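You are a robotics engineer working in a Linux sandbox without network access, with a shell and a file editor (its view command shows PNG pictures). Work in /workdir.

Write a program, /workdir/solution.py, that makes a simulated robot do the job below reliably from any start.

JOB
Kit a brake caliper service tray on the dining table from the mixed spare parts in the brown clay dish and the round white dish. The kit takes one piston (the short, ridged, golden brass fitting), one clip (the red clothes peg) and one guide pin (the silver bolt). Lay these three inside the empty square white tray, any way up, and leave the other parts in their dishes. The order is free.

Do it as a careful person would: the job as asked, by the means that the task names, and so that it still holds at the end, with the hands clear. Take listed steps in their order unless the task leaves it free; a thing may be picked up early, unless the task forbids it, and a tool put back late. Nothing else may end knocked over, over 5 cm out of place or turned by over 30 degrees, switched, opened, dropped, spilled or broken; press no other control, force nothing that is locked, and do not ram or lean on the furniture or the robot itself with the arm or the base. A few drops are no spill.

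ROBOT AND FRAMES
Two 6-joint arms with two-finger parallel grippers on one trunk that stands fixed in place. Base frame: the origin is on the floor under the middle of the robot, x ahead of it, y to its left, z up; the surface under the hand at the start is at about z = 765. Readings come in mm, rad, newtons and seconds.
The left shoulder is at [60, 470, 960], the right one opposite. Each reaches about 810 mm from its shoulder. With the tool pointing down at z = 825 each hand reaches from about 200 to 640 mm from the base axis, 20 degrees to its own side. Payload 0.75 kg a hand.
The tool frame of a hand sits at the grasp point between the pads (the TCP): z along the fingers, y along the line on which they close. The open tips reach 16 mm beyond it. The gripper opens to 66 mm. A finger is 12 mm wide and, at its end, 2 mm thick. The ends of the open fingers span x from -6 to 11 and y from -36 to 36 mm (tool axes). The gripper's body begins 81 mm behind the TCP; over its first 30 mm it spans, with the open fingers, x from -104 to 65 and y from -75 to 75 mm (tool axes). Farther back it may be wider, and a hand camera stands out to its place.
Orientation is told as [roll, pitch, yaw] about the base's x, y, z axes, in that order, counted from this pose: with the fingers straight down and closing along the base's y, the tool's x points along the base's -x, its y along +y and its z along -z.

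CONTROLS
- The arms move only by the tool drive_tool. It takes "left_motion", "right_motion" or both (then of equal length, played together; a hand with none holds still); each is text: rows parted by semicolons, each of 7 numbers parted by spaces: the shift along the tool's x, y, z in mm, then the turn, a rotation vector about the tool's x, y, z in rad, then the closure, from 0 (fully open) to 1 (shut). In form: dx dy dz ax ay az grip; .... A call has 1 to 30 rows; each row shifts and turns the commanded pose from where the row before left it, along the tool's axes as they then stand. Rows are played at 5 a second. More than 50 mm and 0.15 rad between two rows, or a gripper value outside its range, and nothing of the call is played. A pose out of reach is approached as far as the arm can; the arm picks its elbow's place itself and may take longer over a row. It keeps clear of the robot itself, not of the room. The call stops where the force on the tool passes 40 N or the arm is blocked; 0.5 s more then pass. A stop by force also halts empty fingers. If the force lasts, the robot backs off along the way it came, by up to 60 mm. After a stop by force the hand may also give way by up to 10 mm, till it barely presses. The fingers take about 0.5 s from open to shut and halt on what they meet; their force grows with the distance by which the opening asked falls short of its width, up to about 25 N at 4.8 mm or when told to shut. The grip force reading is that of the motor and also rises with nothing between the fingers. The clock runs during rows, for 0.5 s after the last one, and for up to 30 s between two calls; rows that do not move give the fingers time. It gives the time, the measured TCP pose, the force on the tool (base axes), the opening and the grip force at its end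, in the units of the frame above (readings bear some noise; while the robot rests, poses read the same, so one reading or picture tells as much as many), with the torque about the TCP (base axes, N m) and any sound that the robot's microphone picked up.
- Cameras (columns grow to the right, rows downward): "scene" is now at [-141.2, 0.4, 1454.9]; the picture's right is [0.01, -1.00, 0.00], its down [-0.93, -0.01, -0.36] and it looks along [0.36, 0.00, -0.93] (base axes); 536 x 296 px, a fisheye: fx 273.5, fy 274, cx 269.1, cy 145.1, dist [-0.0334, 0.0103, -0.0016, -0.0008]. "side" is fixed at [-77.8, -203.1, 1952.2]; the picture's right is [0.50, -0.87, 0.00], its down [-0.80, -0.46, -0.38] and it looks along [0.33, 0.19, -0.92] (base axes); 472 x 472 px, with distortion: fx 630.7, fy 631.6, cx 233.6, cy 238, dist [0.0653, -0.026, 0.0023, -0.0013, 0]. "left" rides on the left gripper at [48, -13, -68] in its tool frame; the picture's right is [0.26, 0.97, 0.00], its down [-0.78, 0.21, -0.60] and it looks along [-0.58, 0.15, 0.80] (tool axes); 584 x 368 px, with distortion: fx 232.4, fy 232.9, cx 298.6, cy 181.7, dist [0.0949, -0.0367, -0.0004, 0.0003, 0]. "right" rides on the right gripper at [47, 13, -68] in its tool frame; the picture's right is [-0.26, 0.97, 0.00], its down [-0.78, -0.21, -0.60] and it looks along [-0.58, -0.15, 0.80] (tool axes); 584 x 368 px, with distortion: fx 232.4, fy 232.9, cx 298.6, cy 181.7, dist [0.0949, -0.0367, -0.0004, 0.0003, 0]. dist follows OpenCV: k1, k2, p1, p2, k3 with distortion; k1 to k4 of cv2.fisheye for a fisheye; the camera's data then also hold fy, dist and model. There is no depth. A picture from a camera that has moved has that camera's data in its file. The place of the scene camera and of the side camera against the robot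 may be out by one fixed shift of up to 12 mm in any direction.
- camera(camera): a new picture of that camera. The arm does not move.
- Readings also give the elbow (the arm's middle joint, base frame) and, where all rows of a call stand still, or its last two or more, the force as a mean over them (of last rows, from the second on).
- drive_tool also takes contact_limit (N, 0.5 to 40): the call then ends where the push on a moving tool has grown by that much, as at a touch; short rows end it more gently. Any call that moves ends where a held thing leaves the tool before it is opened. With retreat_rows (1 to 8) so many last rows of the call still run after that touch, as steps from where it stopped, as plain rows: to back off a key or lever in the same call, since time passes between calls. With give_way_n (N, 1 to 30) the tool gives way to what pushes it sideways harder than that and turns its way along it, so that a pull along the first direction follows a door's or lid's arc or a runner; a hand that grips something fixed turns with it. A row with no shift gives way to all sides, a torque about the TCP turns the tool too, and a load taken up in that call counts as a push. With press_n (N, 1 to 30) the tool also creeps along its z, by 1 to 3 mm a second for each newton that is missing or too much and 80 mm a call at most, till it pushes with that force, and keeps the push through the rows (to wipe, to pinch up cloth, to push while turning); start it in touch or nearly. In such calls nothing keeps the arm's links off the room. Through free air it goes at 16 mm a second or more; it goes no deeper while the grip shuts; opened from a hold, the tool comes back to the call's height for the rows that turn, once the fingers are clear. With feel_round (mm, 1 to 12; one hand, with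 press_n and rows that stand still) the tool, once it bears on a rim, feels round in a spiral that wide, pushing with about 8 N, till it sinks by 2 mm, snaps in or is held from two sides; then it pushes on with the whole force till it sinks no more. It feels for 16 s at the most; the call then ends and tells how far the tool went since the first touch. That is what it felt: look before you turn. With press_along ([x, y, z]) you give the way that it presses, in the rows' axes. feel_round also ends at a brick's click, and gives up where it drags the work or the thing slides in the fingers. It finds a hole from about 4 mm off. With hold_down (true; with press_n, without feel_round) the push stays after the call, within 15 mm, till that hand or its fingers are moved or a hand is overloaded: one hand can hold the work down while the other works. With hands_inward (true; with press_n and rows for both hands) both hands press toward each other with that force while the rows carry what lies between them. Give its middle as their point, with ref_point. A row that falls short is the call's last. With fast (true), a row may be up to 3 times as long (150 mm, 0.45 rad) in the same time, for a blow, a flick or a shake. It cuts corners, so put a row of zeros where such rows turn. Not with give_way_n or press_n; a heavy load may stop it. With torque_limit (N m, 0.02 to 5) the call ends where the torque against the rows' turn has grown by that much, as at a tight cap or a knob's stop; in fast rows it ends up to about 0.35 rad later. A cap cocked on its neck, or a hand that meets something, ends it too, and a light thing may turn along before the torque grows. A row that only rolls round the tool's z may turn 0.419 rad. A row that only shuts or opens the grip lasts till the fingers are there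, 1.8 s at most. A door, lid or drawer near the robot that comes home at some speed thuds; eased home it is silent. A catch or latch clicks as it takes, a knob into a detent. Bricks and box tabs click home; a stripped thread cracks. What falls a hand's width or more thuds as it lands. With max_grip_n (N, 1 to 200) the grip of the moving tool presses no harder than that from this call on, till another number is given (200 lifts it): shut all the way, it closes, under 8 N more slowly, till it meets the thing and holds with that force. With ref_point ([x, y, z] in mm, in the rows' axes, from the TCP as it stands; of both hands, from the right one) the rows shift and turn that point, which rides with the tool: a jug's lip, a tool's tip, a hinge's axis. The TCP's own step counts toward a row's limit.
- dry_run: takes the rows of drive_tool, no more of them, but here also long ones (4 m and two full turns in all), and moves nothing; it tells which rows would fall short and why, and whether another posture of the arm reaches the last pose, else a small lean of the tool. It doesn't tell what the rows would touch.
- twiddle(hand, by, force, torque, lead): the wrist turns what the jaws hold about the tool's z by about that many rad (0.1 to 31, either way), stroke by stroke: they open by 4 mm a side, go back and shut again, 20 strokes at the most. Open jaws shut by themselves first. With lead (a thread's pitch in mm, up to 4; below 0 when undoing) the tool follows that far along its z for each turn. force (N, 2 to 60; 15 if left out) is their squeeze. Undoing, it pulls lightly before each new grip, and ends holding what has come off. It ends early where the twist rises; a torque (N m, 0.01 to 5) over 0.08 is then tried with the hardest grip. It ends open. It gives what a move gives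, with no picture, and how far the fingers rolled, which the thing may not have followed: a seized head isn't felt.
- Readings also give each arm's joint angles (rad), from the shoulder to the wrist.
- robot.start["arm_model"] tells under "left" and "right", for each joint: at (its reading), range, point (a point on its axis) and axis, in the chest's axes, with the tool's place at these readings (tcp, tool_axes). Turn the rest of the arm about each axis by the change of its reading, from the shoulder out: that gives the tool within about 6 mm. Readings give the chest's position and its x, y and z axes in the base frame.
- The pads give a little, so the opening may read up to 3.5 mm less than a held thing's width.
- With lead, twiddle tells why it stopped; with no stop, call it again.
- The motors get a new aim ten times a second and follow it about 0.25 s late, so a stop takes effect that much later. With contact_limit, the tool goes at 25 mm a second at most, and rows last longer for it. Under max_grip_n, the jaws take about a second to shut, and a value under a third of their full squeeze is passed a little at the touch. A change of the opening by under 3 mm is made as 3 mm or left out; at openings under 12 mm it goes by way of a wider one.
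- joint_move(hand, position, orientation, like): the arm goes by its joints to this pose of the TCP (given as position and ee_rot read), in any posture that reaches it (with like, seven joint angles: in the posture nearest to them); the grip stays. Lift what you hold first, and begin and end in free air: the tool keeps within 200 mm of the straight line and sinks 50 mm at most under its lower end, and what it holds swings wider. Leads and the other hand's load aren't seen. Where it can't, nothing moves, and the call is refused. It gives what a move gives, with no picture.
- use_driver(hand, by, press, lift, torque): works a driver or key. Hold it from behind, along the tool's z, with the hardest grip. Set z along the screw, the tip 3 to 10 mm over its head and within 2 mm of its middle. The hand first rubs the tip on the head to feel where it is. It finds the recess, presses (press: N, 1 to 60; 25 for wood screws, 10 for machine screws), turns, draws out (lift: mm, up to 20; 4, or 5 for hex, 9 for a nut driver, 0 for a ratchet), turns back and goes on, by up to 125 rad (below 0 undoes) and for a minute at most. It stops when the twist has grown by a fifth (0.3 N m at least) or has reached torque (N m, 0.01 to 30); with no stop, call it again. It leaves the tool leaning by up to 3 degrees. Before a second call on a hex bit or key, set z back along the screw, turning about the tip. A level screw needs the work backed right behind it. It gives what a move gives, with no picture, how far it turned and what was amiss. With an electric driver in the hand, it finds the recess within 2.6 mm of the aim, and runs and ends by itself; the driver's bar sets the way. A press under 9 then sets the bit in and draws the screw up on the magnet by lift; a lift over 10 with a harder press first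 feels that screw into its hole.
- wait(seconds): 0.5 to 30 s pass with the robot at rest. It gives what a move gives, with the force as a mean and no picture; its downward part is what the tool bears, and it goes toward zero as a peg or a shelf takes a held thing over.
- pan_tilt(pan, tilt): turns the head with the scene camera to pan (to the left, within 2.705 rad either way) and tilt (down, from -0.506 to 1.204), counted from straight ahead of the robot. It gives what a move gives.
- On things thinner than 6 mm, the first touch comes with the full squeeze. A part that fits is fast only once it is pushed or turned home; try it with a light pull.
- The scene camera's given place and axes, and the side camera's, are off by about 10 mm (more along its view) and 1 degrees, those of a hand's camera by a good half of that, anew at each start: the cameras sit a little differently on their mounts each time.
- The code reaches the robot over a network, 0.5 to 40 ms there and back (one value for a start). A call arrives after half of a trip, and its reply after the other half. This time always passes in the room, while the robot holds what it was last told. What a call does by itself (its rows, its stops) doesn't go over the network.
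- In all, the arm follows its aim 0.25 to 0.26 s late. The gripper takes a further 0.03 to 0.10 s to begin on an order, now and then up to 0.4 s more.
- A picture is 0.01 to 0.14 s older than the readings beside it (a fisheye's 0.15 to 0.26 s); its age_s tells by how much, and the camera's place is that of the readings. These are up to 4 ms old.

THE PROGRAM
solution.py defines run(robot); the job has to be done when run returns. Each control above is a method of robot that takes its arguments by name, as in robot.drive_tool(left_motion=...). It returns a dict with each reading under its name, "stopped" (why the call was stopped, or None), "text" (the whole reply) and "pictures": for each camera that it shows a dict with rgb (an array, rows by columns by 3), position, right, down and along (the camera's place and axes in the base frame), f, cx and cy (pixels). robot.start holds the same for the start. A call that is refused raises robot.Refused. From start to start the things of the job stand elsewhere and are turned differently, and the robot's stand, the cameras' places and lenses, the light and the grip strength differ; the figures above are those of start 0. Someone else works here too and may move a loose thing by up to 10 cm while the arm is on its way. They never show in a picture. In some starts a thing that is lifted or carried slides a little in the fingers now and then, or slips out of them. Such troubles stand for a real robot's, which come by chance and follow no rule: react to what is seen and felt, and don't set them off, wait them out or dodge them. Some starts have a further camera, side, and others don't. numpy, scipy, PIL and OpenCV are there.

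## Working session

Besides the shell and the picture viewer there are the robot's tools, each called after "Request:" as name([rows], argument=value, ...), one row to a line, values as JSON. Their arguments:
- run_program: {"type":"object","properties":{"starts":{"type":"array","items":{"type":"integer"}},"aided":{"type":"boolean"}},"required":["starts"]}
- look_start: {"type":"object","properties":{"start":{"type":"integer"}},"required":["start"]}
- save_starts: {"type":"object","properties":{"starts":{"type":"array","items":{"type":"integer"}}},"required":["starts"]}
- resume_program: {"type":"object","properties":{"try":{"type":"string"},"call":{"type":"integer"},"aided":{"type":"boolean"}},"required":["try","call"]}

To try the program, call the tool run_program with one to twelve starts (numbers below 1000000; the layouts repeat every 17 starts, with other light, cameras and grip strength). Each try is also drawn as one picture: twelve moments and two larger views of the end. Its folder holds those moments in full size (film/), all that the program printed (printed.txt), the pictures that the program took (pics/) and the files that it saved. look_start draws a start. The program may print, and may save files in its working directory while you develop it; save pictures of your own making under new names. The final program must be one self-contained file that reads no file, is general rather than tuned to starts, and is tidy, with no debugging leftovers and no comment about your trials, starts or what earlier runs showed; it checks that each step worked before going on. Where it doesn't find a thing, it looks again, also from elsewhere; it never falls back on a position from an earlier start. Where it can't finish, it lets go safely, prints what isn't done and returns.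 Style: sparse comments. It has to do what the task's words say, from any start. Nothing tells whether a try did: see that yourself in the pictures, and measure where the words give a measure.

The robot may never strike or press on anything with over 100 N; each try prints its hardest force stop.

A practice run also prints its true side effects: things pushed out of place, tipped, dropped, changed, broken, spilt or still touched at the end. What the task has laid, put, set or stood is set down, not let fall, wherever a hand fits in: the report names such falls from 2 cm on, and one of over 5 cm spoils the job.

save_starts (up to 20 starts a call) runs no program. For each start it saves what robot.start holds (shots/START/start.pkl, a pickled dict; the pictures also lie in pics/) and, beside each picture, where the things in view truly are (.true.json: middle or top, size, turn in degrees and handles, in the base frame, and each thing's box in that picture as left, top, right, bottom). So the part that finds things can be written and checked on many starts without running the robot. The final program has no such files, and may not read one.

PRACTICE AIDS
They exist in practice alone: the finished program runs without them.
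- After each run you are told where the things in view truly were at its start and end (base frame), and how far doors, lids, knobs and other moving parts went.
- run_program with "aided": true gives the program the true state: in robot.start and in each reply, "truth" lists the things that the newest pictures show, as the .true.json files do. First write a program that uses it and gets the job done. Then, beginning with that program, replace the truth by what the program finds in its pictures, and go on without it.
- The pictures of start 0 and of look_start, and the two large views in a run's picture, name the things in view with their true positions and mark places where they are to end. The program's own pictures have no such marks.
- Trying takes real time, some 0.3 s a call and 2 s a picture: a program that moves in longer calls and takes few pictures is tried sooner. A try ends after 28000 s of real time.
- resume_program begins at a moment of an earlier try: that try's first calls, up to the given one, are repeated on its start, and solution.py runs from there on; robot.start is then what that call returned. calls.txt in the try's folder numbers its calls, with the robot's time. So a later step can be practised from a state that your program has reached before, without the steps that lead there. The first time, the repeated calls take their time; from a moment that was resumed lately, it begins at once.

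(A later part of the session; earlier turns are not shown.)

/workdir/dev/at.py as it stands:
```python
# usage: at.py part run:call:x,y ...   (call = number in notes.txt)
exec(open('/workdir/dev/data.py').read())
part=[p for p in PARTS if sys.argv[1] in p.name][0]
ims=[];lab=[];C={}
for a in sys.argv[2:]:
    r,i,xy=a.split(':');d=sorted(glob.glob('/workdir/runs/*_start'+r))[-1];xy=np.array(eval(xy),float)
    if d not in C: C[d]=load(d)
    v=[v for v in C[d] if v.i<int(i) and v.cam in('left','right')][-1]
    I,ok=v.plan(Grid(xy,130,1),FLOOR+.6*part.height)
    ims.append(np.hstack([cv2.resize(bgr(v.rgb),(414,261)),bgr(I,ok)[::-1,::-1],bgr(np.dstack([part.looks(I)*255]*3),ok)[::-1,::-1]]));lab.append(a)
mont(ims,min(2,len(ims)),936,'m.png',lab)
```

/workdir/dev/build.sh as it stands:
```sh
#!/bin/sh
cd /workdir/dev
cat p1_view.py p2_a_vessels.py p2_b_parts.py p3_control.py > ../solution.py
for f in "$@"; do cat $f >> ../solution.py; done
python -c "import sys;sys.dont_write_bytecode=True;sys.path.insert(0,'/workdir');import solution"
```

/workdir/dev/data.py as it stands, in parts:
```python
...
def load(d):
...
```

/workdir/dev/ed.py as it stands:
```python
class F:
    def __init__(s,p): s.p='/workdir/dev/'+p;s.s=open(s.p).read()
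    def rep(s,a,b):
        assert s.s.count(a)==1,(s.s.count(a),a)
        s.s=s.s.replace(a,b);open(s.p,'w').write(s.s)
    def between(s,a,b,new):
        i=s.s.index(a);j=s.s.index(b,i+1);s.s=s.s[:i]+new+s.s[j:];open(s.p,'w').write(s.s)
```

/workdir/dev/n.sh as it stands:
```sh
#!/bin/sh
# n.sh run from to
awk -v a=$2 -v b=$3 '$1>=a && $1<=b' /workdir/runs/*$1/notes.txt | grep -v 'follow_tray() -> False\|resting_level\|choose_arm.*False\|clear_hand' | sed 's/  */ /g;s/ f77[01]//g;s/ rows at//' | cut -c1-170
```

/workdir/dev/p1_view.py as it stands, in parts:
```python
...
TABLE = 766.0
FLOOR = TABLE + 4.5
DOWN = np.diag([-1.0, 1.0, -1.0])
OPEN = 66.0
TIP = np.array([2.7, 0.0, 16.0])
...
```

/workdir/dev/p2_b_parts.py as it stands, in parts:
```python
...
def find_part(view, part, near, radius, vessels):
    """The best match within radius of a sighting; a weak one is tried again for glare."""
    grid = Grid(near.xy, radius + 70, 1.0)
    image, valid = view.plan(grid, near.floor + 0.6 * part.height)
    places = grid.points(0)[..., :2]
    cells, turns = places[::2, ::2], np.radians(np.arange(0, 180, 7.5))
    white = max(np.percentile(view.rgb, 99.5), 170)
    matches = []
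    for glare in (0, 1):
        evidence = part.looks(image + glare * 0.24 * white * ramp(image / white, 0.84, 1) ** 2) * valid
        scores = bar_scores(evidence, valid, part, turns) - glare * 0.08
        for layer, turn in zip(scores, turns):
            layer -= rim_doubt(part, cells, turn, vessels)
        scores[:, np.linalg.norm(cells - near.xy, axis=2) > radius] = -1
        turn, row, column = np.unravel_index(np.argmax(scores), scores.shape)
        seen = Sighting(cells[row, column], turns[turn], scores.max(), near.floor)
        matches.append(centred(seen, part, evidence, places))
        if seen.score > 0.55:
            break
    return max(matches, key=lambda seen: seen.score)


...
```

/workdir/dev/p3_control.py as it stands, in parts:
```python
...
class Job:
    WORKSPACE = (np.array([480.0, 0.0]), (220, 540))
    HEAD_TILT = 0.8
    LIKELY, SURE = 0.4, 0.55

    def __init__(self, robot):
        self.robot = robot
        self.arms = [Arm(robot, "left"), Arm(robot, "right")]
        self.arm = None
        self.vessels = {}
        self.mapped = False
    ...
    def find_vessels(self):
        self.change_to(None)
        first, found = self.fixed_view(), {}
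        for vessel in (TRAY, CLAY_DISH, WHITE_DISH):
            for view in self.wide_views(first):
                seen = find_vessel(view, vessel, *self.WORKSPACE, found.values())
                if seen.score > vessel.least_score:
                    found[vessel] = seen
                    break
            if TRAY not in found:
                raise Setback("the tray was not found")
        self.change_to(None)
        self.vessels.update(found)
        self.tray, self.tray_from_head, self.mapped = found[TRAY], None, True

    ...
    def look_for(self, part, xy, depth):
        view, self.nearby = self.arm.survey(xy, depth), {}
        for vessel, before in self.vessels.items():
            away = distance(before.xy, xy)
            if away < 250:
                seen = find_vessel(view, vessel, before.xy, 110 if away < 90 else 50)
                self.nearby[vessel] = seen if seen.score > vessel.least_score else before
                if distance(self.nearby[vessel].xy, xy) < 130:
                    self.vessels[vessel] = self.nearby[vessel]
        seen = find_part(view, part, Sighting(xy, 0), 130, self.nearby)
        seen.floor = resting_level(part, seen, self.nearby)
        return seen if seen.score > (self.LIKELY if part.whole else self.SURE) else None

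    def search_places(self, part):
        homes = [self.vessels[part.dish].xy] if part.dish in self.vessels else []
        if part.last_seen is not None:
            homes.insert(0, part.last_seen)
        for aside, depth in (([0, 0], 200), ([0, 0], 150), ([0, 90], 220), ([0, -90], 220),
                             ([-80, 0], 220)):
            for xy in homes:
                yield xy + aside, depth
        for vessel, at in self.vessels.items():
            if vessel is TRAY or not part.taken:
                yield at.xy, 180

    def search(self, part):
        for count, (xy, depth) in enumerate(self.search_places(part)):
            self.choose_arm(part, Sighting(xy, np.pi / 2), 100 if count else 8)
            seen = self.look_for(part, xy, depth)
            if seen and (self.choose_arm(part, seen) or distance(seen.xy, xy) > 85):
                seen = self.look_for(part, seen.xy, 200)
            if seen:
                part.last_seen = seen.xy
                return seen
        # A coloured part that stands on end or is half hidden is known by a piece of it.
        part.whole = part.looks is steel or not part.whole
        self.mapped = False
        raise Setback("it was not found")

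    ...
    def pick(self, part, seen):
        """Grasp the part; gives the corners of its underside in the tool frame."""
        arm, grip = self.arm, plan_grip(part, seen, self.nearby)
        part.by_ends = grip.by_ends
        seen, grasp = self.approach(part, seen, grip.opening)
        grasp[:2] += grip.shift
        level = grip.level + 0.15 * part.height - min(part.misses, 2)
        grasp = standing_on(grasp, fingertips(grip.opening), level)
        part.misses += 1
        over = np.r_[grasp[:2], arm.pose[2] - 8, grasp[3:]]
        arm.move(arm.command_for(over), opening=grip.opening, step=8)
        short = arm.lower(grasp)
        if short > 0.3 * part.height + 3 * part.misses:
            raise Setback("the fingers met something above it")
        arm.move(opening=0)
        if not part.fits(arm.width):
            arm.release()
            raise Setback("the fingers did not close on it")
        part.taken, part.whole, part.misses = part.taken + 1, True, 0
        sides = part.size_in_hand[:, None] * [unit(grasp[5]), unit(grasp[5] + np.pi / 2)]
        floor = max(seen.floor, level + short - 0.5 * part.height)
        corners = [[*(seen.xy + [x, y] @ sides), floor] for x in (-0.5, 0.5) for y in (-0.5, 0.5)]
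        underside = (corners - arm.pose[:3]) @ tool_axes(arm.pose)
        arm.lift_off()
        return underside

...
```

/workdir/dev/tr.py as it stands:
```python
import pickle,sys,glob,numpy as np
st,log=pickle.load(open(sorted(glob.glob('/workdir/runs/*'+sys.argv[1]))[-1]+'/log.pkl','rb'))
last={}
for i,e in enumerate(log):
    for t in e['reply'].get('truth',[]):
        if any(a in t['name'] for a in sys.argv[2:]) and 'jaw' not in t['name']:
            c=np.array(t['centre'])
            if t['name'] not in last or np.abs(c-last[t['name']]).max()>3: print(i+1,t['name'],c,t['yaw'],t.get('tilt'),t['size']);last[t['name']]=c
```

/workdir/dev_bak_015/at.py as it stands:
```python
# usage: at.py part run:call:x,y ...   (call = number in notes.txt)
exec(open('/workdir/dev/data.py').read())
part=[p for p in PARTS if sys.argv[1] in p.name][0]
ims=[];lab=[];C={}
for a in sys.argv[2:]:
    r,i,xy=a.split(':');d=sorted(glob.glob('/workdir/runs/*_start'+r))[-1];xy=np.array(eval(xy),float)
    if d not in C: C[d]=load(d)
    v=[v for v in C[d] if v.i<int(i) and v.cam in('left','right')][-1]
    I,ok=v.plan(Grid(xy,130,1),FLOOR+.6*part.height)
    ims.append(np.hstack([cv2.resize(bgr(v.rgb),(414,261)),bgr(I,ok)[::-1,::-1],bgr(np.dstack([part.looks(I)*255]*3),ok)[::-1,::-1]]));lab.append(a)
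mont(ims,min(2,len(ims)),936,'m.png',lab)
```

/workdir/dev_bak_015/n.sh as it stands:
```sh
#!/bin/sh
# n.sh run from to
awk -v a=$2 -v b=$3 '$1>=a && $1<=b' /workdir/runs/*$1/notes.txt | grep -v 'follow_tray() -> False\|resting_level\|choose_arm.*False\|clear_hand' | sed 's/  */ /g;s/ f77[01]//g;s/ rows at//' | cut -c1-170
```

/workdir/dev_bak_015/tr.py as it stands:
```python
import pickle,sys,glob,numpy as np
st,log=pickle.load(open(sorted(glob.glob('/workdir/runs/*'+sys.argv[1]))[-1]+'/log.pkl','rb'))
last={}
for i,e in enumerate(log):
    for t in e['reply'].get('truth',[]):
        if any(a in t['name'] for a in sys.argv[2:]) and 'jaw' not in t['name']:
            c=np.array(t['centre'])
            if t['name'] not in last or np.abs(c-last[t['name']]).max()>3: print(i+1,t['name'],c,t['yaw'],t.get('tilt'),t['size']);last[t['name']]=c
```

Request:
run_program(starts=[1,11,13,15], aided=true)

```text
start 1: the program ran to its end; ended at 228 s after 165 calls; force stops 0; side effects: none; picture: runs/020_start1/film.png
truly, at the start (base frame, mm): hose coupling middle [547.0, 250.0, 782.0], turned -90.0 degrees; enamel tray middle [530.0, 62.0, 776.0], turned 92.0 degrees; clothes peg middle [502.0, -150.0, 773.0], turned -90.0 degrees; coach bolt middle [567.0, -150.0, 777.0], turned -90.0 degrees; clay casserole dish middle [572.0, 250.0, 787.0], turned -90.0 degrees; battery cell middle [602.0, 250.0, 778.0], turned -90.0 degrees; clothes peg jaw middle [502.0, -155.0, 781.0], turned to -0.0 degrees (shut 0.0, open 11.0); saucer dish middle [532.0, -150.0, 777.0], turned -90.0 degrees; hex nut middle [535.0, -190.0, 774.0], turned -90.0 degrees; woven tablecloth middle [703.0, 277.0, 717.0], its own corners [[128.0, 974.0, 464.0], [230.0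, -577.0, 532.0], [1236.0, -541.0, 530.0], [1203.0, 1015.0, 472.0]], 63% lying open
truly, at the end (base frame, mm): hose coupling middle [568.0, 112.0, 781.0], turned 95.0 degrees; enamel tray middle [534.0, 64.0, 776.0], turned 93.0 degrees; clothes peg middle [514.0, 65.0, 773.0], turned -116.0 degrees; coach bolt middle [542.0, 49.0, 777.0], turned -51.0 degrees; clay casserole dish middle [572.0, 249.0, 787.0], turned -90.0 degrees; hex nut middle [535.0, -190.0, 774.0], turned -90.0 degrees; battery cell middle [602.0, 250.0, 778.0], turned -90.0 degrees
truly, parts that move: clothes peg jaw turns from 0 (shut) to 11 (open) degrees: -0 at the start, -0 to -0 on the way, -0 at the end
35 FAULT slip piston -> ([565.0, 108.0, 781.0], 94.0, 90)
SETBACK 35 carry injected slip
71 FAULT slip guide pin -> ([538.0, 45.0, 777.0], -51.0, 0)
SETBACK 71 carry injected slip
105 FAULT slip clip -> ([517.0, -109.0, 781.0], -132.0, 90)
SETBACK 105 carry injected slip
The piston, the clip and the guide pin lie in the tray.

start 11: the program ran to its end; ended at 416 s after 227 calls; force stops 0; side effects: none; picture: runs/020_start11/film.png
truly, at the start (base frame, mm): hose coupling middle [385.0, 92.0, 782.0], turned -90.0 degrees; enamel tray middle [370.0, -108.0, 776.0], turned -90.0 degrees; clothes peg middle [340.0, -308.0, 773.0], turned -90.0 degrees; coach bolt middle [405.0, -308.0, 777.0], turned -90.0 degrees; clay casserole dish middle [410.0, 92.0, 787.0], turned -90.0 degrees; battery cell middle [440.0, 92.0, 778.0], turned -90.0 degrees; basil plant middle [592.0, -261.0, 943.0], turned -82.0 degrees; hex nut middle [373.0, -348.0, 774.0], turned -90.0 degrees; saucer dish middle [370.0, -308.0, 777.0], turned -90.0 degrees; clothes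 peg jaw middle [340.0, -313.0, 781.0], turned to -0.0 degrees (shut 0.0, open 11.0); plant saucer middle [595.0, -263.0, 774.0], turned -82.0 degrees
truly, at the end (base frame, mm): hose coupling middle [393.0, -73.0, 794.0], turned 117.0 degrees; enamel tray middle [370.0, -113.0, 776.0], turned -89.0 degrees; clothes peg middle [334.0, -117.0, 775.0], turned -90.0 degrees; coach bolt middle [384.0, -183.0, 786.0], turned -105.0 degrees; hex nut middle [372.0, -349.0, 774.0], turned -89.0 degrees; saucer dish middle [368.0, -309.0, 777.0], turned -89.0 degrees; basil plant middle [592.0, -261.0, 943.0], turned -82.0 degrees; clothes peg jaw middle [327.0, -122.0, 775.0], turned to -0.0 degrees (shut 0.0, open 11.0); plant saucer middle [595.0, -263.0, 774.0], turned -82.0 degrees; clay casserole dish middle [411.0, 92.0, 787.0], turned -90.0 degrees
truly, parts that move: clothes peg jaw turns from 0 (shut) to 11 (open) degrees: -0 at the start, -0 to -0 on the way, -0 at the end
33 FAULT slip piston -> ([393.0, -69.0, 794.0], -41.0, 90)
SETBACK 33 carry injected slip
65 FAULT slip guide pin -> ([382.0, -183.0, 787.0], -107.0, 28)
SETBACK 65 carry injected slip
95 FAULT slip clip -> ([339.0, -258.0, 787.0], -92.0, 82)
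SETBACK 95 carry injected slip
SETBACK 125 approach it no longer lay where it had been seen
NOTE 189 rm can: row 3 (row 3: the arm would meet the robot's body; short by 12.0 mm and 0.105 rad)
STOP 189 out of reach
SETBACK 189 approach the arm was stopped (out of reach)
NOTE 196 rm can: row 13 (row 13: the arm would meet the robot's body; short by 12.0 mm and 0.0 rad)
STOP 196 stopped in row 13 (right hand): the arm was blocked (upper arm on some
SETBACK 196 search the arm was stopped (stopped in row 13 (right hand): the arm was blocked (upper arm on som
NOTE 203 rm can: row 13 (row 13: the arm would meet the robot's body; short by 12.0 mm and 0.0 rad)
STOP 203 stopped in row 13 (right hand): the arm was blocked; the commanded pos
SETBACK 203 search the arm was stopped (stopped in row 13 (right hand): the arm was blocked; the commanded po
STOP 210 stopped in row 13 (right hand): the arm was blocked (upper arm on some
SETBACK 210 search the arm was stopped (stopped in row 13 (right hand): the arm was blocked (upper arm on som
STOP 217 stopped in row 13 (right hand): the arm was blocked; the commanded pos
SETBACK 217 search the arm was stopped (stopped in row 13 (right hand): the arm was blocked; the commanded po
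Not done: the guide pin was not seen in the tray; the arm was stopped (stopped in row 13 (right hand): the arm was blocked; the commanded pose is now the measured one)

start 13: the program ran to its end; ended at 1243 s after 648 calls; force stops 0; side effects: none; picture: runs/020_start13/film.png
truly, at the start (base frame, mm): hose coupling middle [385.0, 146.0, 782.0], turned -90.0 degrees; enamel tray middle [370.0, -54.0, 776.0], turned -90.0 degrees; clothes peg middle [340.0, -254.0, 773.0], turned -90.0 degrees; coach bolt middle [405.0, -254.0, 777.0], turned -90.0 degrees; clay casserole dish middle [410.0, 146.0, 787.0], turned -90.0 degrees; battery cell middle [440.0, 146.0, 778.0], turned -90.0 degrees; clothes peg jaw middle [340.0, -259.0, 781.0], turned to -0.0 degrees (shut 0.0, open 11.0); hex nut middle [373.0, -294.0, 774.0], turned -90.0 degrees; saucer dish middle [370.0, -254.0, 777.0], turned -90.0 degrees; basil plant middle [592.0, -206.0, 943.0], turned -82.0 degrees; plant saucer middle [595.0, -208.0, 774.0], turned -82.0 degrees
truly, at the end (base frame, mm): hose coupling middle [405.0, -61.0, 781.0], turned 2.0 degrees; enamel tray middle [381.0, -62.0, 776.0], turned -89.0 degrees; clothes peg middle [337.0, -67.0, 773.0], turned -86.0 degrees; coach bolt middle [409.0, -171.0, 783.0], turned -116.0 degrees; hex nut middle [373.0, -294.0, 774.0], turned -90.0 degrees; saucer dish middle [370.0, -254.0, 777.0], turned -90.0 degrees; clay casserole dish middle [408.0, 148.0, 787.0], turned -90.0 degrees; battery cell middle [438.0, 148.0, 778.0], turned -90.0 degrees; basil plant middle [592.0, -206.0, 943.0], turned -82.0 degrees
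truly, parts that move: clothes peg jaw turns from 0 (shut) to 11 (open) degrees: -0 at the start, -0 to -0 on the way, -0 at the end
34 FAULT slip piston -> ([365.0, 54.0, 777.0], -15.0, 90)
SETBACK 34 carry injected slip
70 FAULT slip guide pin -> ([399.0, -160.0, 784.0], -90.0, 33)
SETBACK 70 carry injected slip
100 FAULT slip clip -> ([336.0, -152.0, 790.0], -81.0, 2)
SETBACK 100 carry injected slip
SETBACK 138 pick the fingers did not close on it
SETBACK 180 search it was not found
SETBACK 206 pick the fingers met something above it
SETBACK 244 pick the fingers did not close on it
NOTE 285 arm can: row 4 (row 4: the arm would meet the robot's body; short by 8.0 mm and 0.017 rad)
STOP 285 out of reach
SETBACK 285 approach the arm was stopped (out of reach)
SETBACK 312 pick the fingers did not close on it
SETBACK 404 search it was not found
SETBACK 438 pick the fingers did not close on it
SETBACK 471 approach it no longer lay where it had been seen
SETBACK 490 pick the fingers met something above it
SETBACK 526 search it was not found
SETBACK 559 pick the fingers did not close on it
SETBACK 592 search it was not found
Not done: the guide pin was not seen in the tray; it was not found

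start 15: the program ran to its end; ended at 306 s after 208 calls; force stops 0; side effects: none; picture: runs/020_start15/film.png
truly, at the start (base frame, mm): hose coupling middle [385.0, 177.0, 782.0], turned -90.0 degrees; enamel tray middle [370.0, -23.0, 776.0], turned -90.0 degrees; clothes peg middle [340.0, -223.0, 773.0], turned -90.0 degrees; coach bolt middle [405.0, -223.0, 777.0], turned -90.0 degrees; basil plant middle [592.0, -176.0, 943.0], turned -82.0 degrees; hex nut middle [373.0, -263.0, 774.0], turned -90.0 degrees; saucer dish middle [370.0, -223.0, 777.0], turned -90.0 degrees; clothes peg jaw middle [340.0, -228.0, 781.0], turned to -0.0 degrees (shut 0.0, open 11.0); clay casserole dish middle [410.0, 177.0, 787.0], turned -90.0 degrees; battery cell middle [440.0, 177.0, 778.0], turned -90.0 degrees; plant saucer middle [595.0, -178.0, 774.0], turned -82.0 degrees
truly, at the end (base frame, mm): hose coupling middle [414.0, 0.0, 781.0], turned -89.0 degrees; enamel tray middle [368.0, -22.0, 776.0], turned -90.0 degrees; clothes peg middle [329.0, -25.0, 776.0], turned -89.0 degrees; coach bolt middle [400.0, -82.0, 777.0], turned -30.0 degrees; hex nut middle [373.0, -263.0, 774.0], turned -90.0 degrees; saucer dish middle [370.0, -223.0, 777.0], turned -90.0 degrees; clay casserole dish middle [408.0, 179.0, 787.0], turned -91.0 degrees; battery cell middle [438.0, 178.0, 778.0], turned -91.0 degrees; basil plant middle [592.0, -176.0, 943.0], turned -82.0 degrees
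truly, parts that move: clothes peg jaw turns from 0 (shut) to 11 (open) degrees: -0 at the start, -0 to -0 on the way, -0 at the end
33 FAULT slip piston -> ([406.0, 50.0, 791.0], -98.0, 28)
SETBACK 33 carry injected slip
73 FAULT slip guide pin -> ([401.0, -83.0, 777.0], -30.0, 0)
SETBACK 73 carry injected slip
102 FAULT slip clip -> ([348.0, -85.0, 785.0], -85.0, 91)
SETBACK 102 carry injected slip
The piston, the clip and the guide pin lie in the tray.
```

```bash
cd /workdir/dev; ./n.sh 020_start11 119 125 | grep -v find_vessel | cut -c1-160; echo ...; ./n.sh 020_start11 180 198 | grep -v 'find_vessel\| 100)' | cut -c1-160; python - <<'E'
import pickle
st,L=pickle.load(open('/workdir/runs/020_start11/log.pkl','rb'))
for i in (188,195,209):
    r=L[i]['reply'];print(i+1,r['stopped'],r['right_joint angles'],r['right_elbow'],r['right_force'])
st,L=pickle.load(open('/workdir/runs/020_start13/log.pkl','rb'))
r=L[284]['reply'];print(r['right_position'],r['right_ee_rot'],r['right_joint angles'],r['right_elbow'])
print(st['arm_model']['right']['point'])
E
```

```text
119 find_part( guide pin <372,-412 0d s0.00> 130) -> <372,-372 -8d s0.21> 
120 right 8 [ 270.3 -279.2 991.7 -0.4 0.4 90.1] bias [ 0.1 5.7 -1.2] F [-8.3, -8.1, -3.8] w 66.0
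121 find_part( guide pin <301,-200 0d s0.00> 130) -> <219,-283 30d s0.38> 
122 right 5 [ 264.6 -395.3 991.7 -0.6 0.3 90.3] bias [-2.7 -0.6 -1.2] F [10.2, 5.4, 2.6] w 66.0
123 find_part( guide pin <292,-322 0d s0.00> 130) -> <221,-355 74d s0.43> 
123 search( guide pin) -> <221,-355 74d s0.43 f766> 
123 plan_grip(guide pin <221,-355 74d s0.43 f766> {tray:<362,-130 3d s0.73> white dish:<375,-322 0d s0.73>}) -> G[0. 0.] ends=False o32 l766.0 
124 right 4 [ 218.5 -364.8 893.2 -2.7 -0.4 74.6] bias [-4.6 -0.8 -5.3] F [0.9, -1.0, 7.5] w 66.0
125 find_part( guide pin <221,-355 74d s0.43 f766> 30) -> <200,-334 -75d s0.25 f766> 
125 approach( guide pin <221,-355 74d s0.43 f766> 32) !! it no longer lay where it had been seen
125 pick( guide pin <221,-355 74d s0.43 f766>) !! it no longer lay where it had been seen
125 transfer( guide pin) !! it no longer lay where it had been seen
...
180 find_part( guide pin <221,-265 0d s0.00> 130) -> <203,-273 -67d s0.11> 
181 right 6 [ 346.7 -303.4 992.6 -0.5 0.2 90.3] bias [ 2.7 2.5 -2.1] F [-10.0, -5.8, -6.1] w 66.0
182 find_part( guide pin <380,-228 0d s0.00> 130) -> <391,-357 -21d s0.23> 
183 right 9 [ 194.5 -520.3 991.5 -0.6 -0.2 90.5] bias [-3.8 2. -1. ] F [8.8, -3.3, 3.2] w 66.0
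184 find_part( guide pin <221,-445 0d s0.00> 130) -> <145,-514 70d s0.17> 
185 right 6 [ 346.2 -482.8 991.7 0. -0.4 90.2] bias [ 3.2 1.9 -1.2] F [-10.5, -0.5, -2.3] w 66.0
186 find_part( guide pin <380,-408 0d s0.00> 130) -> <446,-518 -65d s0.23> 
187 right 9 [ 114.8 -428.3 991.6 -1. -0.4 89.9] bias [-4.1 -0. -1.1] F [5.1, 3.6, 5.0] w 66.0
188 find_part( guide pin <141,-355 0d s0.00> 130) -> <84,-362 -27d s0.49> 
188 search( guide pin) -> <84,-362 -27d s0.49 f766> 
188 plan_grip(guide pin <84,-362 -27d s0.49 f766> {white dish:<385,-318 0d s0.48>}) -> G[ 0. -0.] ends=False o32 l766.0 
189 NOTE right hand out of reach, approached as far as the arm can: row 3 (row 3: the arm would meet the robot's body; short by 12.0 mm and 0.105 rad)
189 right 11 [ 108. -419.5 974. -1.3 0. 101.4] bias [0. 0. 0.] F [1.0, -1.3, 6.3] w 66.0
189 approach( guide pin <84,-362 -27d s0.49 f766> 32) !! the arm was stopped (out of reach)
189 pick( guide pin <84,-362 -27d s0.49 f766>) !! the arm was stopped (out of reach)
189 transfer( guide pin) !! the arm was stopped (out of reach)
191 right 13 [ 349.4 -155.7 898.4 0. 0.5 90.6] bias [3. 4.8 2.1] F [-9.7, -10.5, -2.0] w 66.0
193 right 5 [ 334.5 -195.4 995.3 1.2 1.7 90.3] bias [ 1.4 -1.6 15.2] F [-0.9, 0.8, -8.7] w 66.0
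195 inspect_tray( (130 240)) -> None <374,-112 3d s0.00>{piston:<20,49 71d s0.79> clip:<-41,-8 -87d s0.93>}
196 NOTE right hand out of reach, approached as far as the arm can: row 13 (row 13: the arm would meet the robot's body; short by 12.0 mm and 0.0 rad)
196 right 13 [ 103.9 -388. 973.4 2.2 1.6 88.1] bias [0. 0. 0.] F [2.8, 10.2, 0.0] w 66.0
196 search( guide pin) !! the arm was stopped (stopped in row 13 (right hand): the arm was blocked (upper arm on something outside); the commanded pose is now t
196 transfer( guide pin) !! the arm was stopped (stopped in row 13 (right hand): the arm was blocked (upper arm on something outside); the commanded pose is now
198 right 12 [ 353.6 -144. 903.4 -0.6 0.5 90.4] bias [ 2.8 -3.3 -2.9] F [-11.2, -11.9, -1.4] w 66.0
189 None [0.852, -1.065, 0.0, 2.581, -0.014, 1.606, -0.918] [-94.0, -646.0, 1156.8] [1.0, -1.3, 6.3]
196 stopped in row 13 (right hand): the arm was blocked (upper arm on something outside); the commanded pose is now the measured one [1.035, -0.899, 0.0, 2.538, 0.021, 1.545, -0.504] [-41.0, -640.0, 1192.8] [2.8, 10.2, 0.0]
210 stopped in row 13 (right hand): the arm was blocked (upper arm on something outside); the commanded pose is now the measured one [1.042, -0.888, 0.0, 2.536, 0.03, 1.545, -0.492] [-38.9, -639.3, 1194.9] [2.3, 2.2, 1.3]
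[195.4, -252.4, 856.9] [-0.047, -0.01, 1.541] [1.044, -0.086, 0.0, 2.423, -0.052, 0.775, -0.461] [77.2, -440.9, 1264.1]
[[60.0, -470.0, -48.1], [60.0, -470.0, 0.0], [60.0, -470.0, 0.0], [120.4, -433.6, 297.6], [291.3, -330.4, 285.8], [376.8, -278.8, 279.9], [375.3, -279.4, 175.2]]
```

View /workdir/runs/020_start11/film.png

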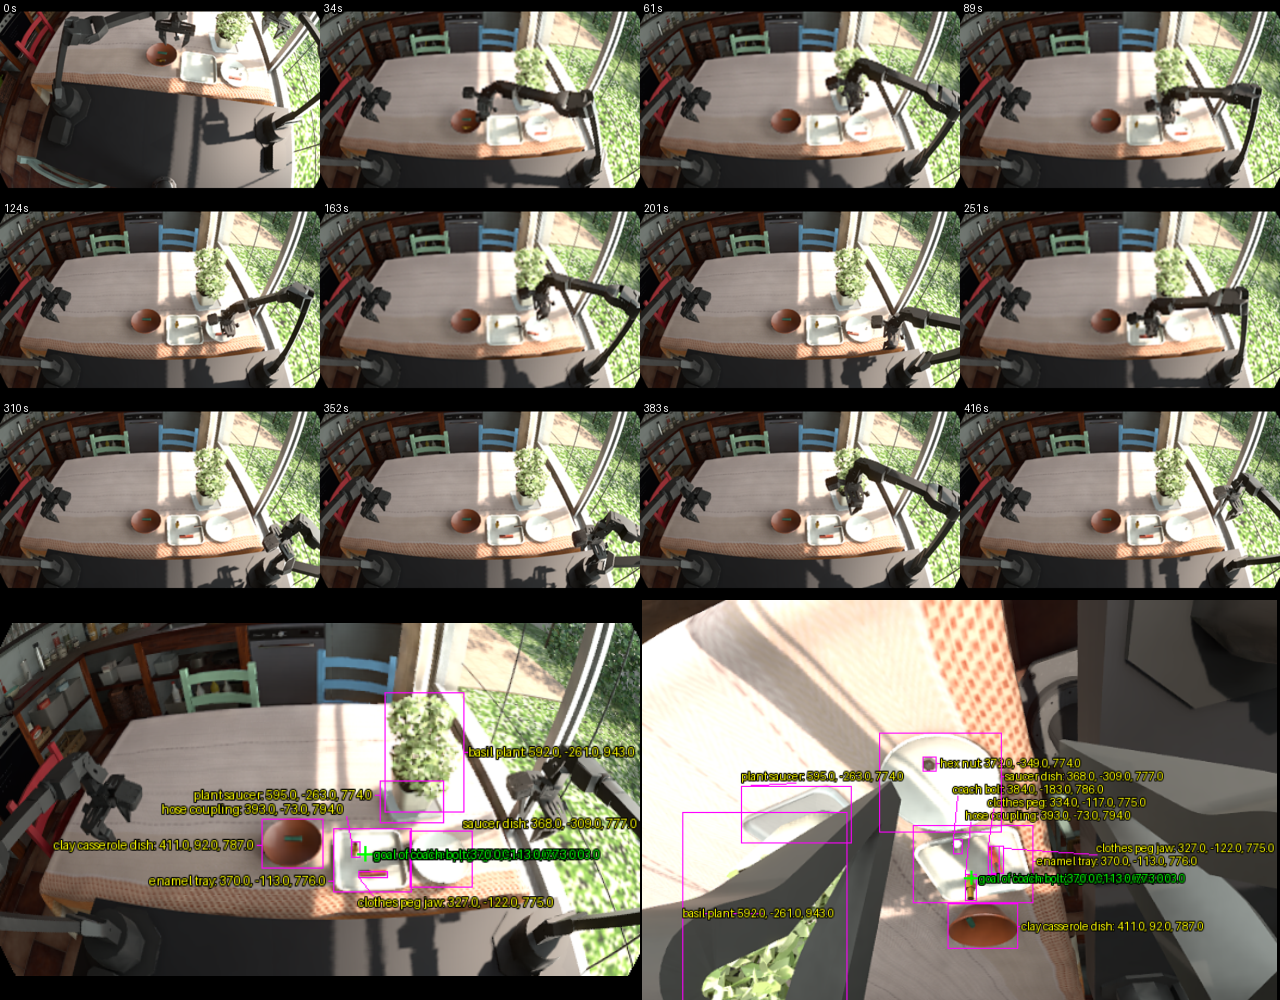

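```bash
cd /workdir/dev; grep 'find_part( guide pin' /workdir/runs/020_start11/notes.txt | awk '$1>64 && $1<120' | sed 's/ f77[01]//g' | cut -c1-100 | head -12; echo; grep 'find_part( guide pin\|plan_grip(guide\|!! the fingers' /workdir/runs/020_start13/notes.txt | grep -v ' 100)\|transfer' | awk '$1>100 && $1<246' | sed 's/ f77[01]//g;s/{.*}//' | cut -c1-110 | head -30; python tr.py 020_start13 "coach bolt" | awk '$1>68' | cut -c1-50 | head -6
```

```text
73 find_part( guide pin <374,-112 6d s0.84> 100) -> <391,-187 71d s0.21> 
73 find_part( guide pin <382,-115 3d s0.90> 100) -> <341,-154 -70d s0.07> 
103 find_part( guide pin <377,-113 6d s0.85> 100) -> <390,-188 68d s0.23> 
103 find_part( guide pin <382,-116 3d s0.90> 100) -> <336,-143 -70d s0.08> 
105 find_part( guide pin <381,-200 0d s0.00> 130) -> <478,-235 -83d s0.10> 
107 find_part( guide pin <372,-322 0d s0.00> 130) -> <380,-357 43d s0.23> 
109 find_part( guide pin <381,-200 0d s0.00> 130) -> <386,-293 -68d s0.14> 
111 find_part( guide pin <372,-322 0d s0.00> 130) -> <383,-357 -15d s0.24> 
113 find_part( guide pin <381,-110 0d s0.00> 130) -> <345,-218 -73d s0.10> 
115 find_part( guide pin <372,-232 0d s0.00> 130) -> <392,-358 -22d s0.23> 
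117 find_part( guide pin <381,-290 0d s0.00> 130) -> <387,-363 -22d s0.21> 
119 find_part( guide pin <372,-412 0d s0.00> 130) -> <372,-372 -8d s0.21> 

138 pick( piston <363,81 -27d s0.74 f766>) !! the fingers did not close on it
154 find_part( guide pin <389,-139 0d s0.00> 130) -> <396,-134 81d s0.28> 
156 find_part( guide pin <368,-235 0d s0.00> 130) -> <403,-121 81d s0.42> 
158 find_part( guide pin <403,-121 0d s0.00> 130) -> <395,-133 76d s0.28> 
160 find_part( guide pin <389,-139 0d s0.00> 130) -> <396,-137 85d s0.22> 
162 find_part( guide pin <368,-235 0d s0.00> 130) -> <404,-126 80d s0.59> 
164 find_part( guide pin <404,-126 0d s0.00> 130) -> <395,-132 81d s0.25> 
166 find_part( guide pin <389,-49 0d s0.00> 130) -> <503,-116 34d s0.29> 
168 find_part( guide pin <368,-145 0d s0.00> 130) -> <395,-130 82d s0.20> 
170 find_part( guide pin <389,-229 0d s0.00> 130) -> <400,-121 83d s0.43> 
172 find_part( guide pin <400,-121 0d s0.00> 130) -> <395,-132 82d s0.20> 
174 find_part( guide pin <368,-325 0d s0.00> 130) -> <220,-338 -21d s0.09> 
176 find_part( guide pin <309,-139 0d s0.00> 130) -> <197,-210 13d s0.35> 
178 find_part( guide pin <288,-235 0d s0.00> 130) -> <210,-231 88d s0.34> 
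180 find_part( guide pin <368,-17 0d s0.00> 130) -> <384,116 -17d s0.10> 
206 pick( clip <331,-126 -82d s0.86 f779>) !! the fingers met something above it
244 pick( piston <363,76 -23d s0.81 f766>) !! the fingers did not close on it
207 coach bolt [ 400. -166.  783.] -88.0 29 [46.0,
304 coach bolt [ 404. -167.  782.] -93.0 26 [46.0,
620 coach bolt [ 409. -170.  783.] -115.0 28 [46.0
```

```bash
cd /workdir/dev; python at.py pin 11:105:385,-190 11:107:385,-190 11:109:385,-190 13:154:395,-135 13:156:395,-135 13:162:395,-135
```

```text
(no output)
```

View /workdir/dev/m.png

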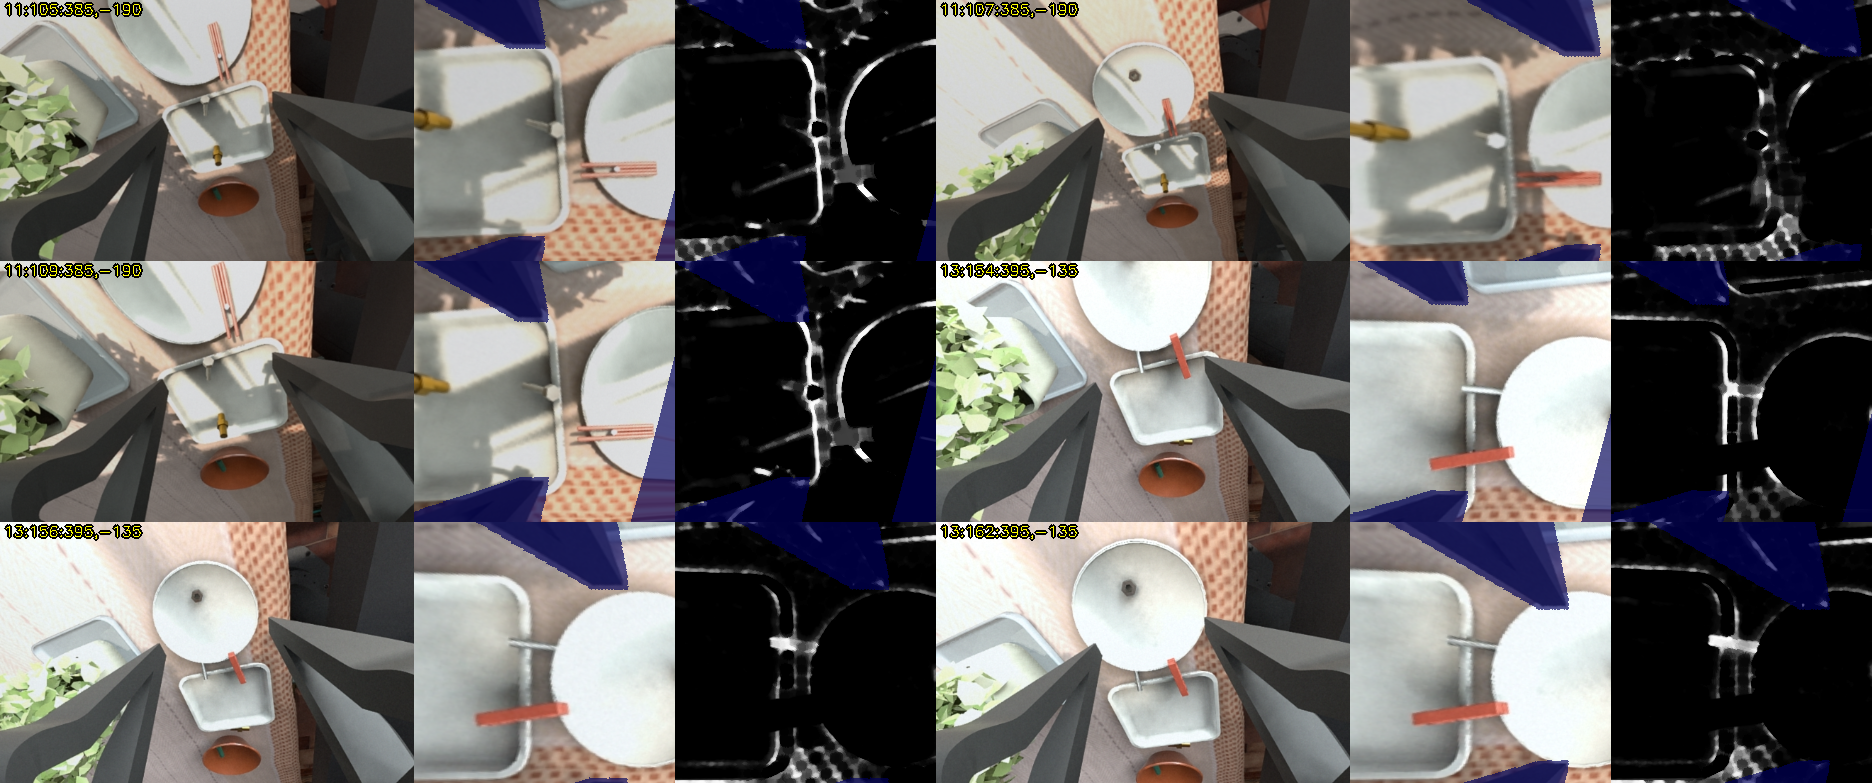

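```bash
cd /workdir/dev; python - <<'E'
from ed import F
c=F('p1_view.py')
c.rep('''FLOOR = TABLE + 4.5
''','''FLOOR = TABLE + 4.5
WORK_MIDDLE, WORK_HALF = np.array([480.0, 0.0]), np.array([220.0, 540.0])
''')
c=F('p2_b_parts.py')
c.rep('''    white = max(''','''    ruled_out = np.linalg.norm(cells - near.xy, axis=2) > radius
    ruled_out |= np.any(np.abs(cells - WORK_MIDDLE) > WORK_HALF, axis=2)
    white = max(''')
c.rep('scores[:, np.linalg.norm(cells - near.xy, axis=2) > radius] = -1','scores[:, ruled_out] = -1')
c=F('p3_control.py')
c.rep('    WORKSPACE = (np.array([480.0, 0.0]), (220, 540))\n','')
c.rep('*self.WORKSPACE','WORK_MIDDLE, WORK_HALF')
c.rep('                yield xy + aside, depth\n','                yield np.clip(xy + aside, [300, -430], [640, 430]), depth\n')
c.rep('''                part.last_seen = seen.xy
                return seen
''','''                return seen
''')
c.rep('''        part.misses += 1
''','''        part.last_seen = seen.xy
        part.misses += 1
''')
E
./build.sh; awk 'length>100 {print FILENAME": "FNR": "length}' ../solution.py; python -m pyflakes ../solution.py 2>&1 | head; sed -n '/^def raised/,$p' ../solution.py | head -230
```

```text
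../solution.py: 155: 101
../solution.py: 226: 102
../solution.py: 383: 103
../solution.py: 433: 101
../solution.py: 517: 102
../solution.py: 580: 101
../solution.py: 615: 101
../solution.py: 622: 108
../solution.py: 638: 101
../solution.py: 749: 102
../solution.py: 752: 109
../solution.py: 759: 101
python3.13: No module named pyflakes
def raised(pose, height):
    return pose + [0, 0, height, 0, 0, 0]


def fingertips(opening):
    return TIP + [[x, y * (opening / 2 + 2), 0] for x in (-5, 5) for y in (-1, 1)]


def standing_on(pose, points, level):
    """The pose moved up or down till the lowest of these tool points is on the level."""
    return raised(pose, level - pose[2] - np.min(points @ tool_axes(pose)[2]))


def between(a, b, count):
    """Poses from a to b; the lean changes evenly in the base frame, which keeps them in reach."""
    poses = np.linspace(a, b, count + 1)
    ends = [complex(*pose[3:5]) * np.exp(1j * pose[5]) for pose in (a, b)]
    lean = np.linspace(*ends, count + 1) * np.exp(-1j * poses[:, 5])
    poses[:, 3], poses[:, 4] = lean.real, lean.imag
    return poses


def pose_gap(a, b):
    return np.linalg.norm((a - b) * [1, 1, 1, 100, 100, 100], axis=-1)


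class Arm:
    EASY_REACH, REACH = 565.0, 582.0
    HAND = 200.0
    FRICTION = 8.0

    def __init__(self, robot, side):
        self.robot, self.side = robot, side
        self.sign = 1 if side == "left" else -1
        self.inward = -self.sign * np.pi / 2
        start = robot.start
        self.shoulder = np.add(start["chest position"], start["arm_model"][side]["point"][1])
        self.read(start)
        self.aim, self.opening = self.pose.copy(), OPEN
        self.free_lag = 8.0
        self.mount = np.zeros(3)
        self.finger_views = []
        if side in start["pictures"]:
            self.finger_views.append(View(start["pictures"][side], self.pose, self.width))

    def read(self, reply):
        self.pose = np.r_[reply[self.side + "_position"], reply[self.side + "_ee_rot"]]
        self.pose[5] = self.inward + wrap(self.pose[5] - self.inward, 2 * np.pi)
        self.width = reply[self.side + "_grip_width"]
        self.push = reply[self.side + "_force"][2]

    @property
    def holds(self):
        return self.opening == 0 and self.width > 4

    @property
    def here(self):
        return np.r_[self.pose[:3], self.aim[3:]]

    @property
    def lag(self):
        return self.pose[2] - self.aim[2]

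    def look(self):
        view = View(self.robot.camera(camera=self.side)["pictures"][self.side], self.pose, self.width)
        if len(self.finger_views) < 4 and self.opening == OPEN:
            self.finger_views.append(view)
            self.mount = mounting_error(self.finger_views)
        view.remount(self.mount)
        return view

    def stretch(self, pose):
        wrist = pose[..., :3] - self.HAND * tool_axes(pose)[..., 2]
        return np.linalg.norm(wrist - self.shoulder, axis=-1)

    def move(self, *poses, opening=None, step=30):
        if opening is not None:
            self.opening = opening
        ahead, stops = poses or [self.aim], 0
        while ahead:
            path = [self.aim]
            for pose in ahead:
                change = pose - path[-1]
                count = max(1, np.linalg.norm(change[:3]) / step, np.abs(change[3:]).sum() / 0.115)
                path.extend(between(path[-1], pose, int(np.ceil(count)))[1:])
            path, ahead = path[:31], path[31:]
            stopped = self.play(path)
            if stopped:
                stops += 1
                # At long reach the joints' friction alone can read as a large sideways force.
                friction = "force" in stopped and self.stretch(self.pose) > 530 and self.push < 15
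                if stops > 2 or not friction:
                    raise Setback(f"the arm was stopped ({stopped})")
                ahead = path[1 + np.argmin(pose_gap(path[:-1], self.pose)):] + ahead

    def play(self, path):
        rows = []
        for a, b in zip(path, path[1:]):
            turn = Rotation.from_matrix(tool_axes(a).T @ tool_axes(b)).as_rotvec()
            row = np.r_[(b[:3] - a[:3]) @ tool_axes(a), turn, 1 - self.opening / OPEN]
            rows.append(" ".join(f"{value:.5f}" for value in row))
        try:
            reply = self.robot.drive_tool(**{self.side + "_motion": "; ".join(rows)})
        except self.robot.Refused as refusal:
            raise Setback(f"a move was refused ({refusal})") from refusal
        self.read(reply)
        fell_short = "out of reach" in reply["text"] or pose_gap(path[-1], self.pose) > 70
        stopped = reply["stopped"] or fell_short and "out of reach"
        self.aim = self.pose.copy() if stopped else path[-1]
        return stopped

    def command_for(self, pose):
        """The command that brings the soft arm to this pose if it keeps its present lag."""
        return np.r_[pose[:3] + self.aim[:3] - self.pose[:3], pose[3:]]

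    def rise_to(self, z):
        for _ in range(6):
            if self.pose[2] > z - 2:
                return
            self.move(raised(self.aim, z - self.pose[2] + 1), step=14)

    def lift_off(self):
        """Start upwards, a little outwards too, since the joints' friction draws the hand in."""
        outward = (self.pose[:2] - self.shoulder[:2]) / distance(self.pose, self.shoulder)
        self.move(self.aim + np.r_[6 * outward, 16, 0, 0, 0], step=10)

    def lower(self, pose):
        """Go down in short steps and ease off at a touch; tells how high above the pose it ended."""
        for _ in range(25):
            height = self.pose[2] - pose[2]
            if height < 1:
                break
            step = min(height, np.clip(height - 6, 4, 10))
            aside = np.clip(0.7 * (pose[:2] - self.pose[:2]), -step, step)
            self.move(np.r_[self.aim[:2] + aside, self.aim[2] - step, pose[3:]], step=6)
            sunk = height - (self.pose[2] - pose[2])
            stalled = sunk < 0.35 * step and self.lag > self.free_lag + min(height, 5)
            if stalled and (height < 8 or self.push > self.FRICTION):
                self.move(raised(self.aim, self.lag - self.free_lag + 2))
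                break
        return self.pose[2] - pose[2]

    def release(self):
        self.move(opening=min(self.width + 12, OPEN))
        self.lift_off()
        self.rise_to(self.pose[2] + 25)

    def withdraw(self):
        self.rise_to(TABLE + 100)

    def park(self):
        self.withdraw()
        drawn_in = np.r_[min(self.aim[0], 290), self.aim[1], max(self.aim[2], 950), self.aim[3:]]
        self.move(drawn_in, np.array([280, self.sign * 460, 1000, 0, 0, self.inward]), opening=OPEN)

    def yaw_along(self, turn):
        """The yaw for a line on the table, keeping the hand's long side towards the robot."""
        middle = np.pi / 4 + np.clip(self.sign * (self.inward - self.aim[5]), -0.2, 0.2)
        swing = middle + wrap(self.sign * (self.inward - turn) - middle, np.pi)
        return self.inward - self.sign * np.clip(swing, -0.35, 1.85)

    def posture(self, tool_point, place, yaw, liking=(0, 0), roll_cost=2.0, lift=0):
        """Cost and pose that put a tool point on a place, leaning only as far as the reach needs."""
        roll, pitch = np.mgrid[-24:25:2, -46:25:2].reshape(2, -1)
        poses = np.zeros((len(roll), 6))
        poses[:, 3], poses[:, 4], poses[:, 5] = np.radians(roll), np.radians(pitch), yaw
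        poses[:, :3] = place - tool_axes(poses) @ tool_point
        stretch = np.maximum(self.stretch(poses), self.stretch(raised(poses, lift)))
        cost = (np.hypot(roll_cost * (roll - liking[0]), pitch - liking[1]) ** 2 / 12
                + 0.6 * np.maximum(stretch - self.EASY_REACH, 0) + 10 * np.maximum(stretch - self.REACH, 0))
        return cost.min(), poses[np.argmin(cost)]

    def in_view(self, depth):
        """The tool point at this depth that the hand camera sees clear of both fingers."""
        return np.array([19 - 0.42 * depth, self.sign * 0.15 * (depth - 16), depth])

    def survey(self, xy, depth):
        self.withdraw()
        self.move(self.posture(self.in_view(depth), np.r_[xy, FLOOR], self.inward)[1], opening=OPEN)
        return self.look()

    def laying_pose(self, spot):
        return self.posture(TIP, np.r_[spot.xy, FLOOR], spot.turn, roll_cost=1.3, lift=70)

    def grasp_pose(self, part, seen, spot):
        """Lean partly as for laying the part down, and with the wrist a little towards the robot."""
        cost, laying = self.laying_pose(spot)
        yaw = self.yaw_along(seen.turn + part.by_ends * np.pi / 2)
        liking = np.clip(0.6 * np.degrees(laying[3:5]) - 3 * unit(yaw)[::-1], [-6, -16], [6, 16])
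        more, pose = self.posture(TIP - [0, 0, 4], np.r_[seen.xy, seen.floor], yaw, liking, 3.0, 60)
        return cost + more, pose


class Job:
    HEAD_TILT = 0.8
    LIKELY, SURE = 0.4, 0.55

    def __init__(self, robot):
        self.robot = robot
        self.arms = [Arm(robot, "left"), Arm(robot, "right")]
        self.arm = None
        self.vessels = {}
        self.mapped = False
        self.nearby = {}
        self.tray = None
        self.tray_from_head = None
        self.parts = kit()
        self.trouble = {}

    def fixed_view(self, camera="scene"):
        return View(self.robot.camera(camera=camera)["pictures"][camera])

    def turn_head(self, pan=0.0, tilt=HEAD_TILT):
        self.robot.pan_tilt(pan=pan, tilt=tilt)
        self.robot.wait(seconds=0.5)

    def change_to(self, arm):
        if self.arm not in (None, arm):
            self.arm.park()
        self.arm = arm

    def wide_views(self, first):
        yield first
        if "side" in self.robot.start["pictures"]:
            yield self.fixed_view("side")
        for pan, tilt in ((-0.3, 0.65), (0.2, 1.0)):
            self.turn_head(pan, tilt)
            view = self.fixed_view()
            self.turn_head()
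            yield view
```

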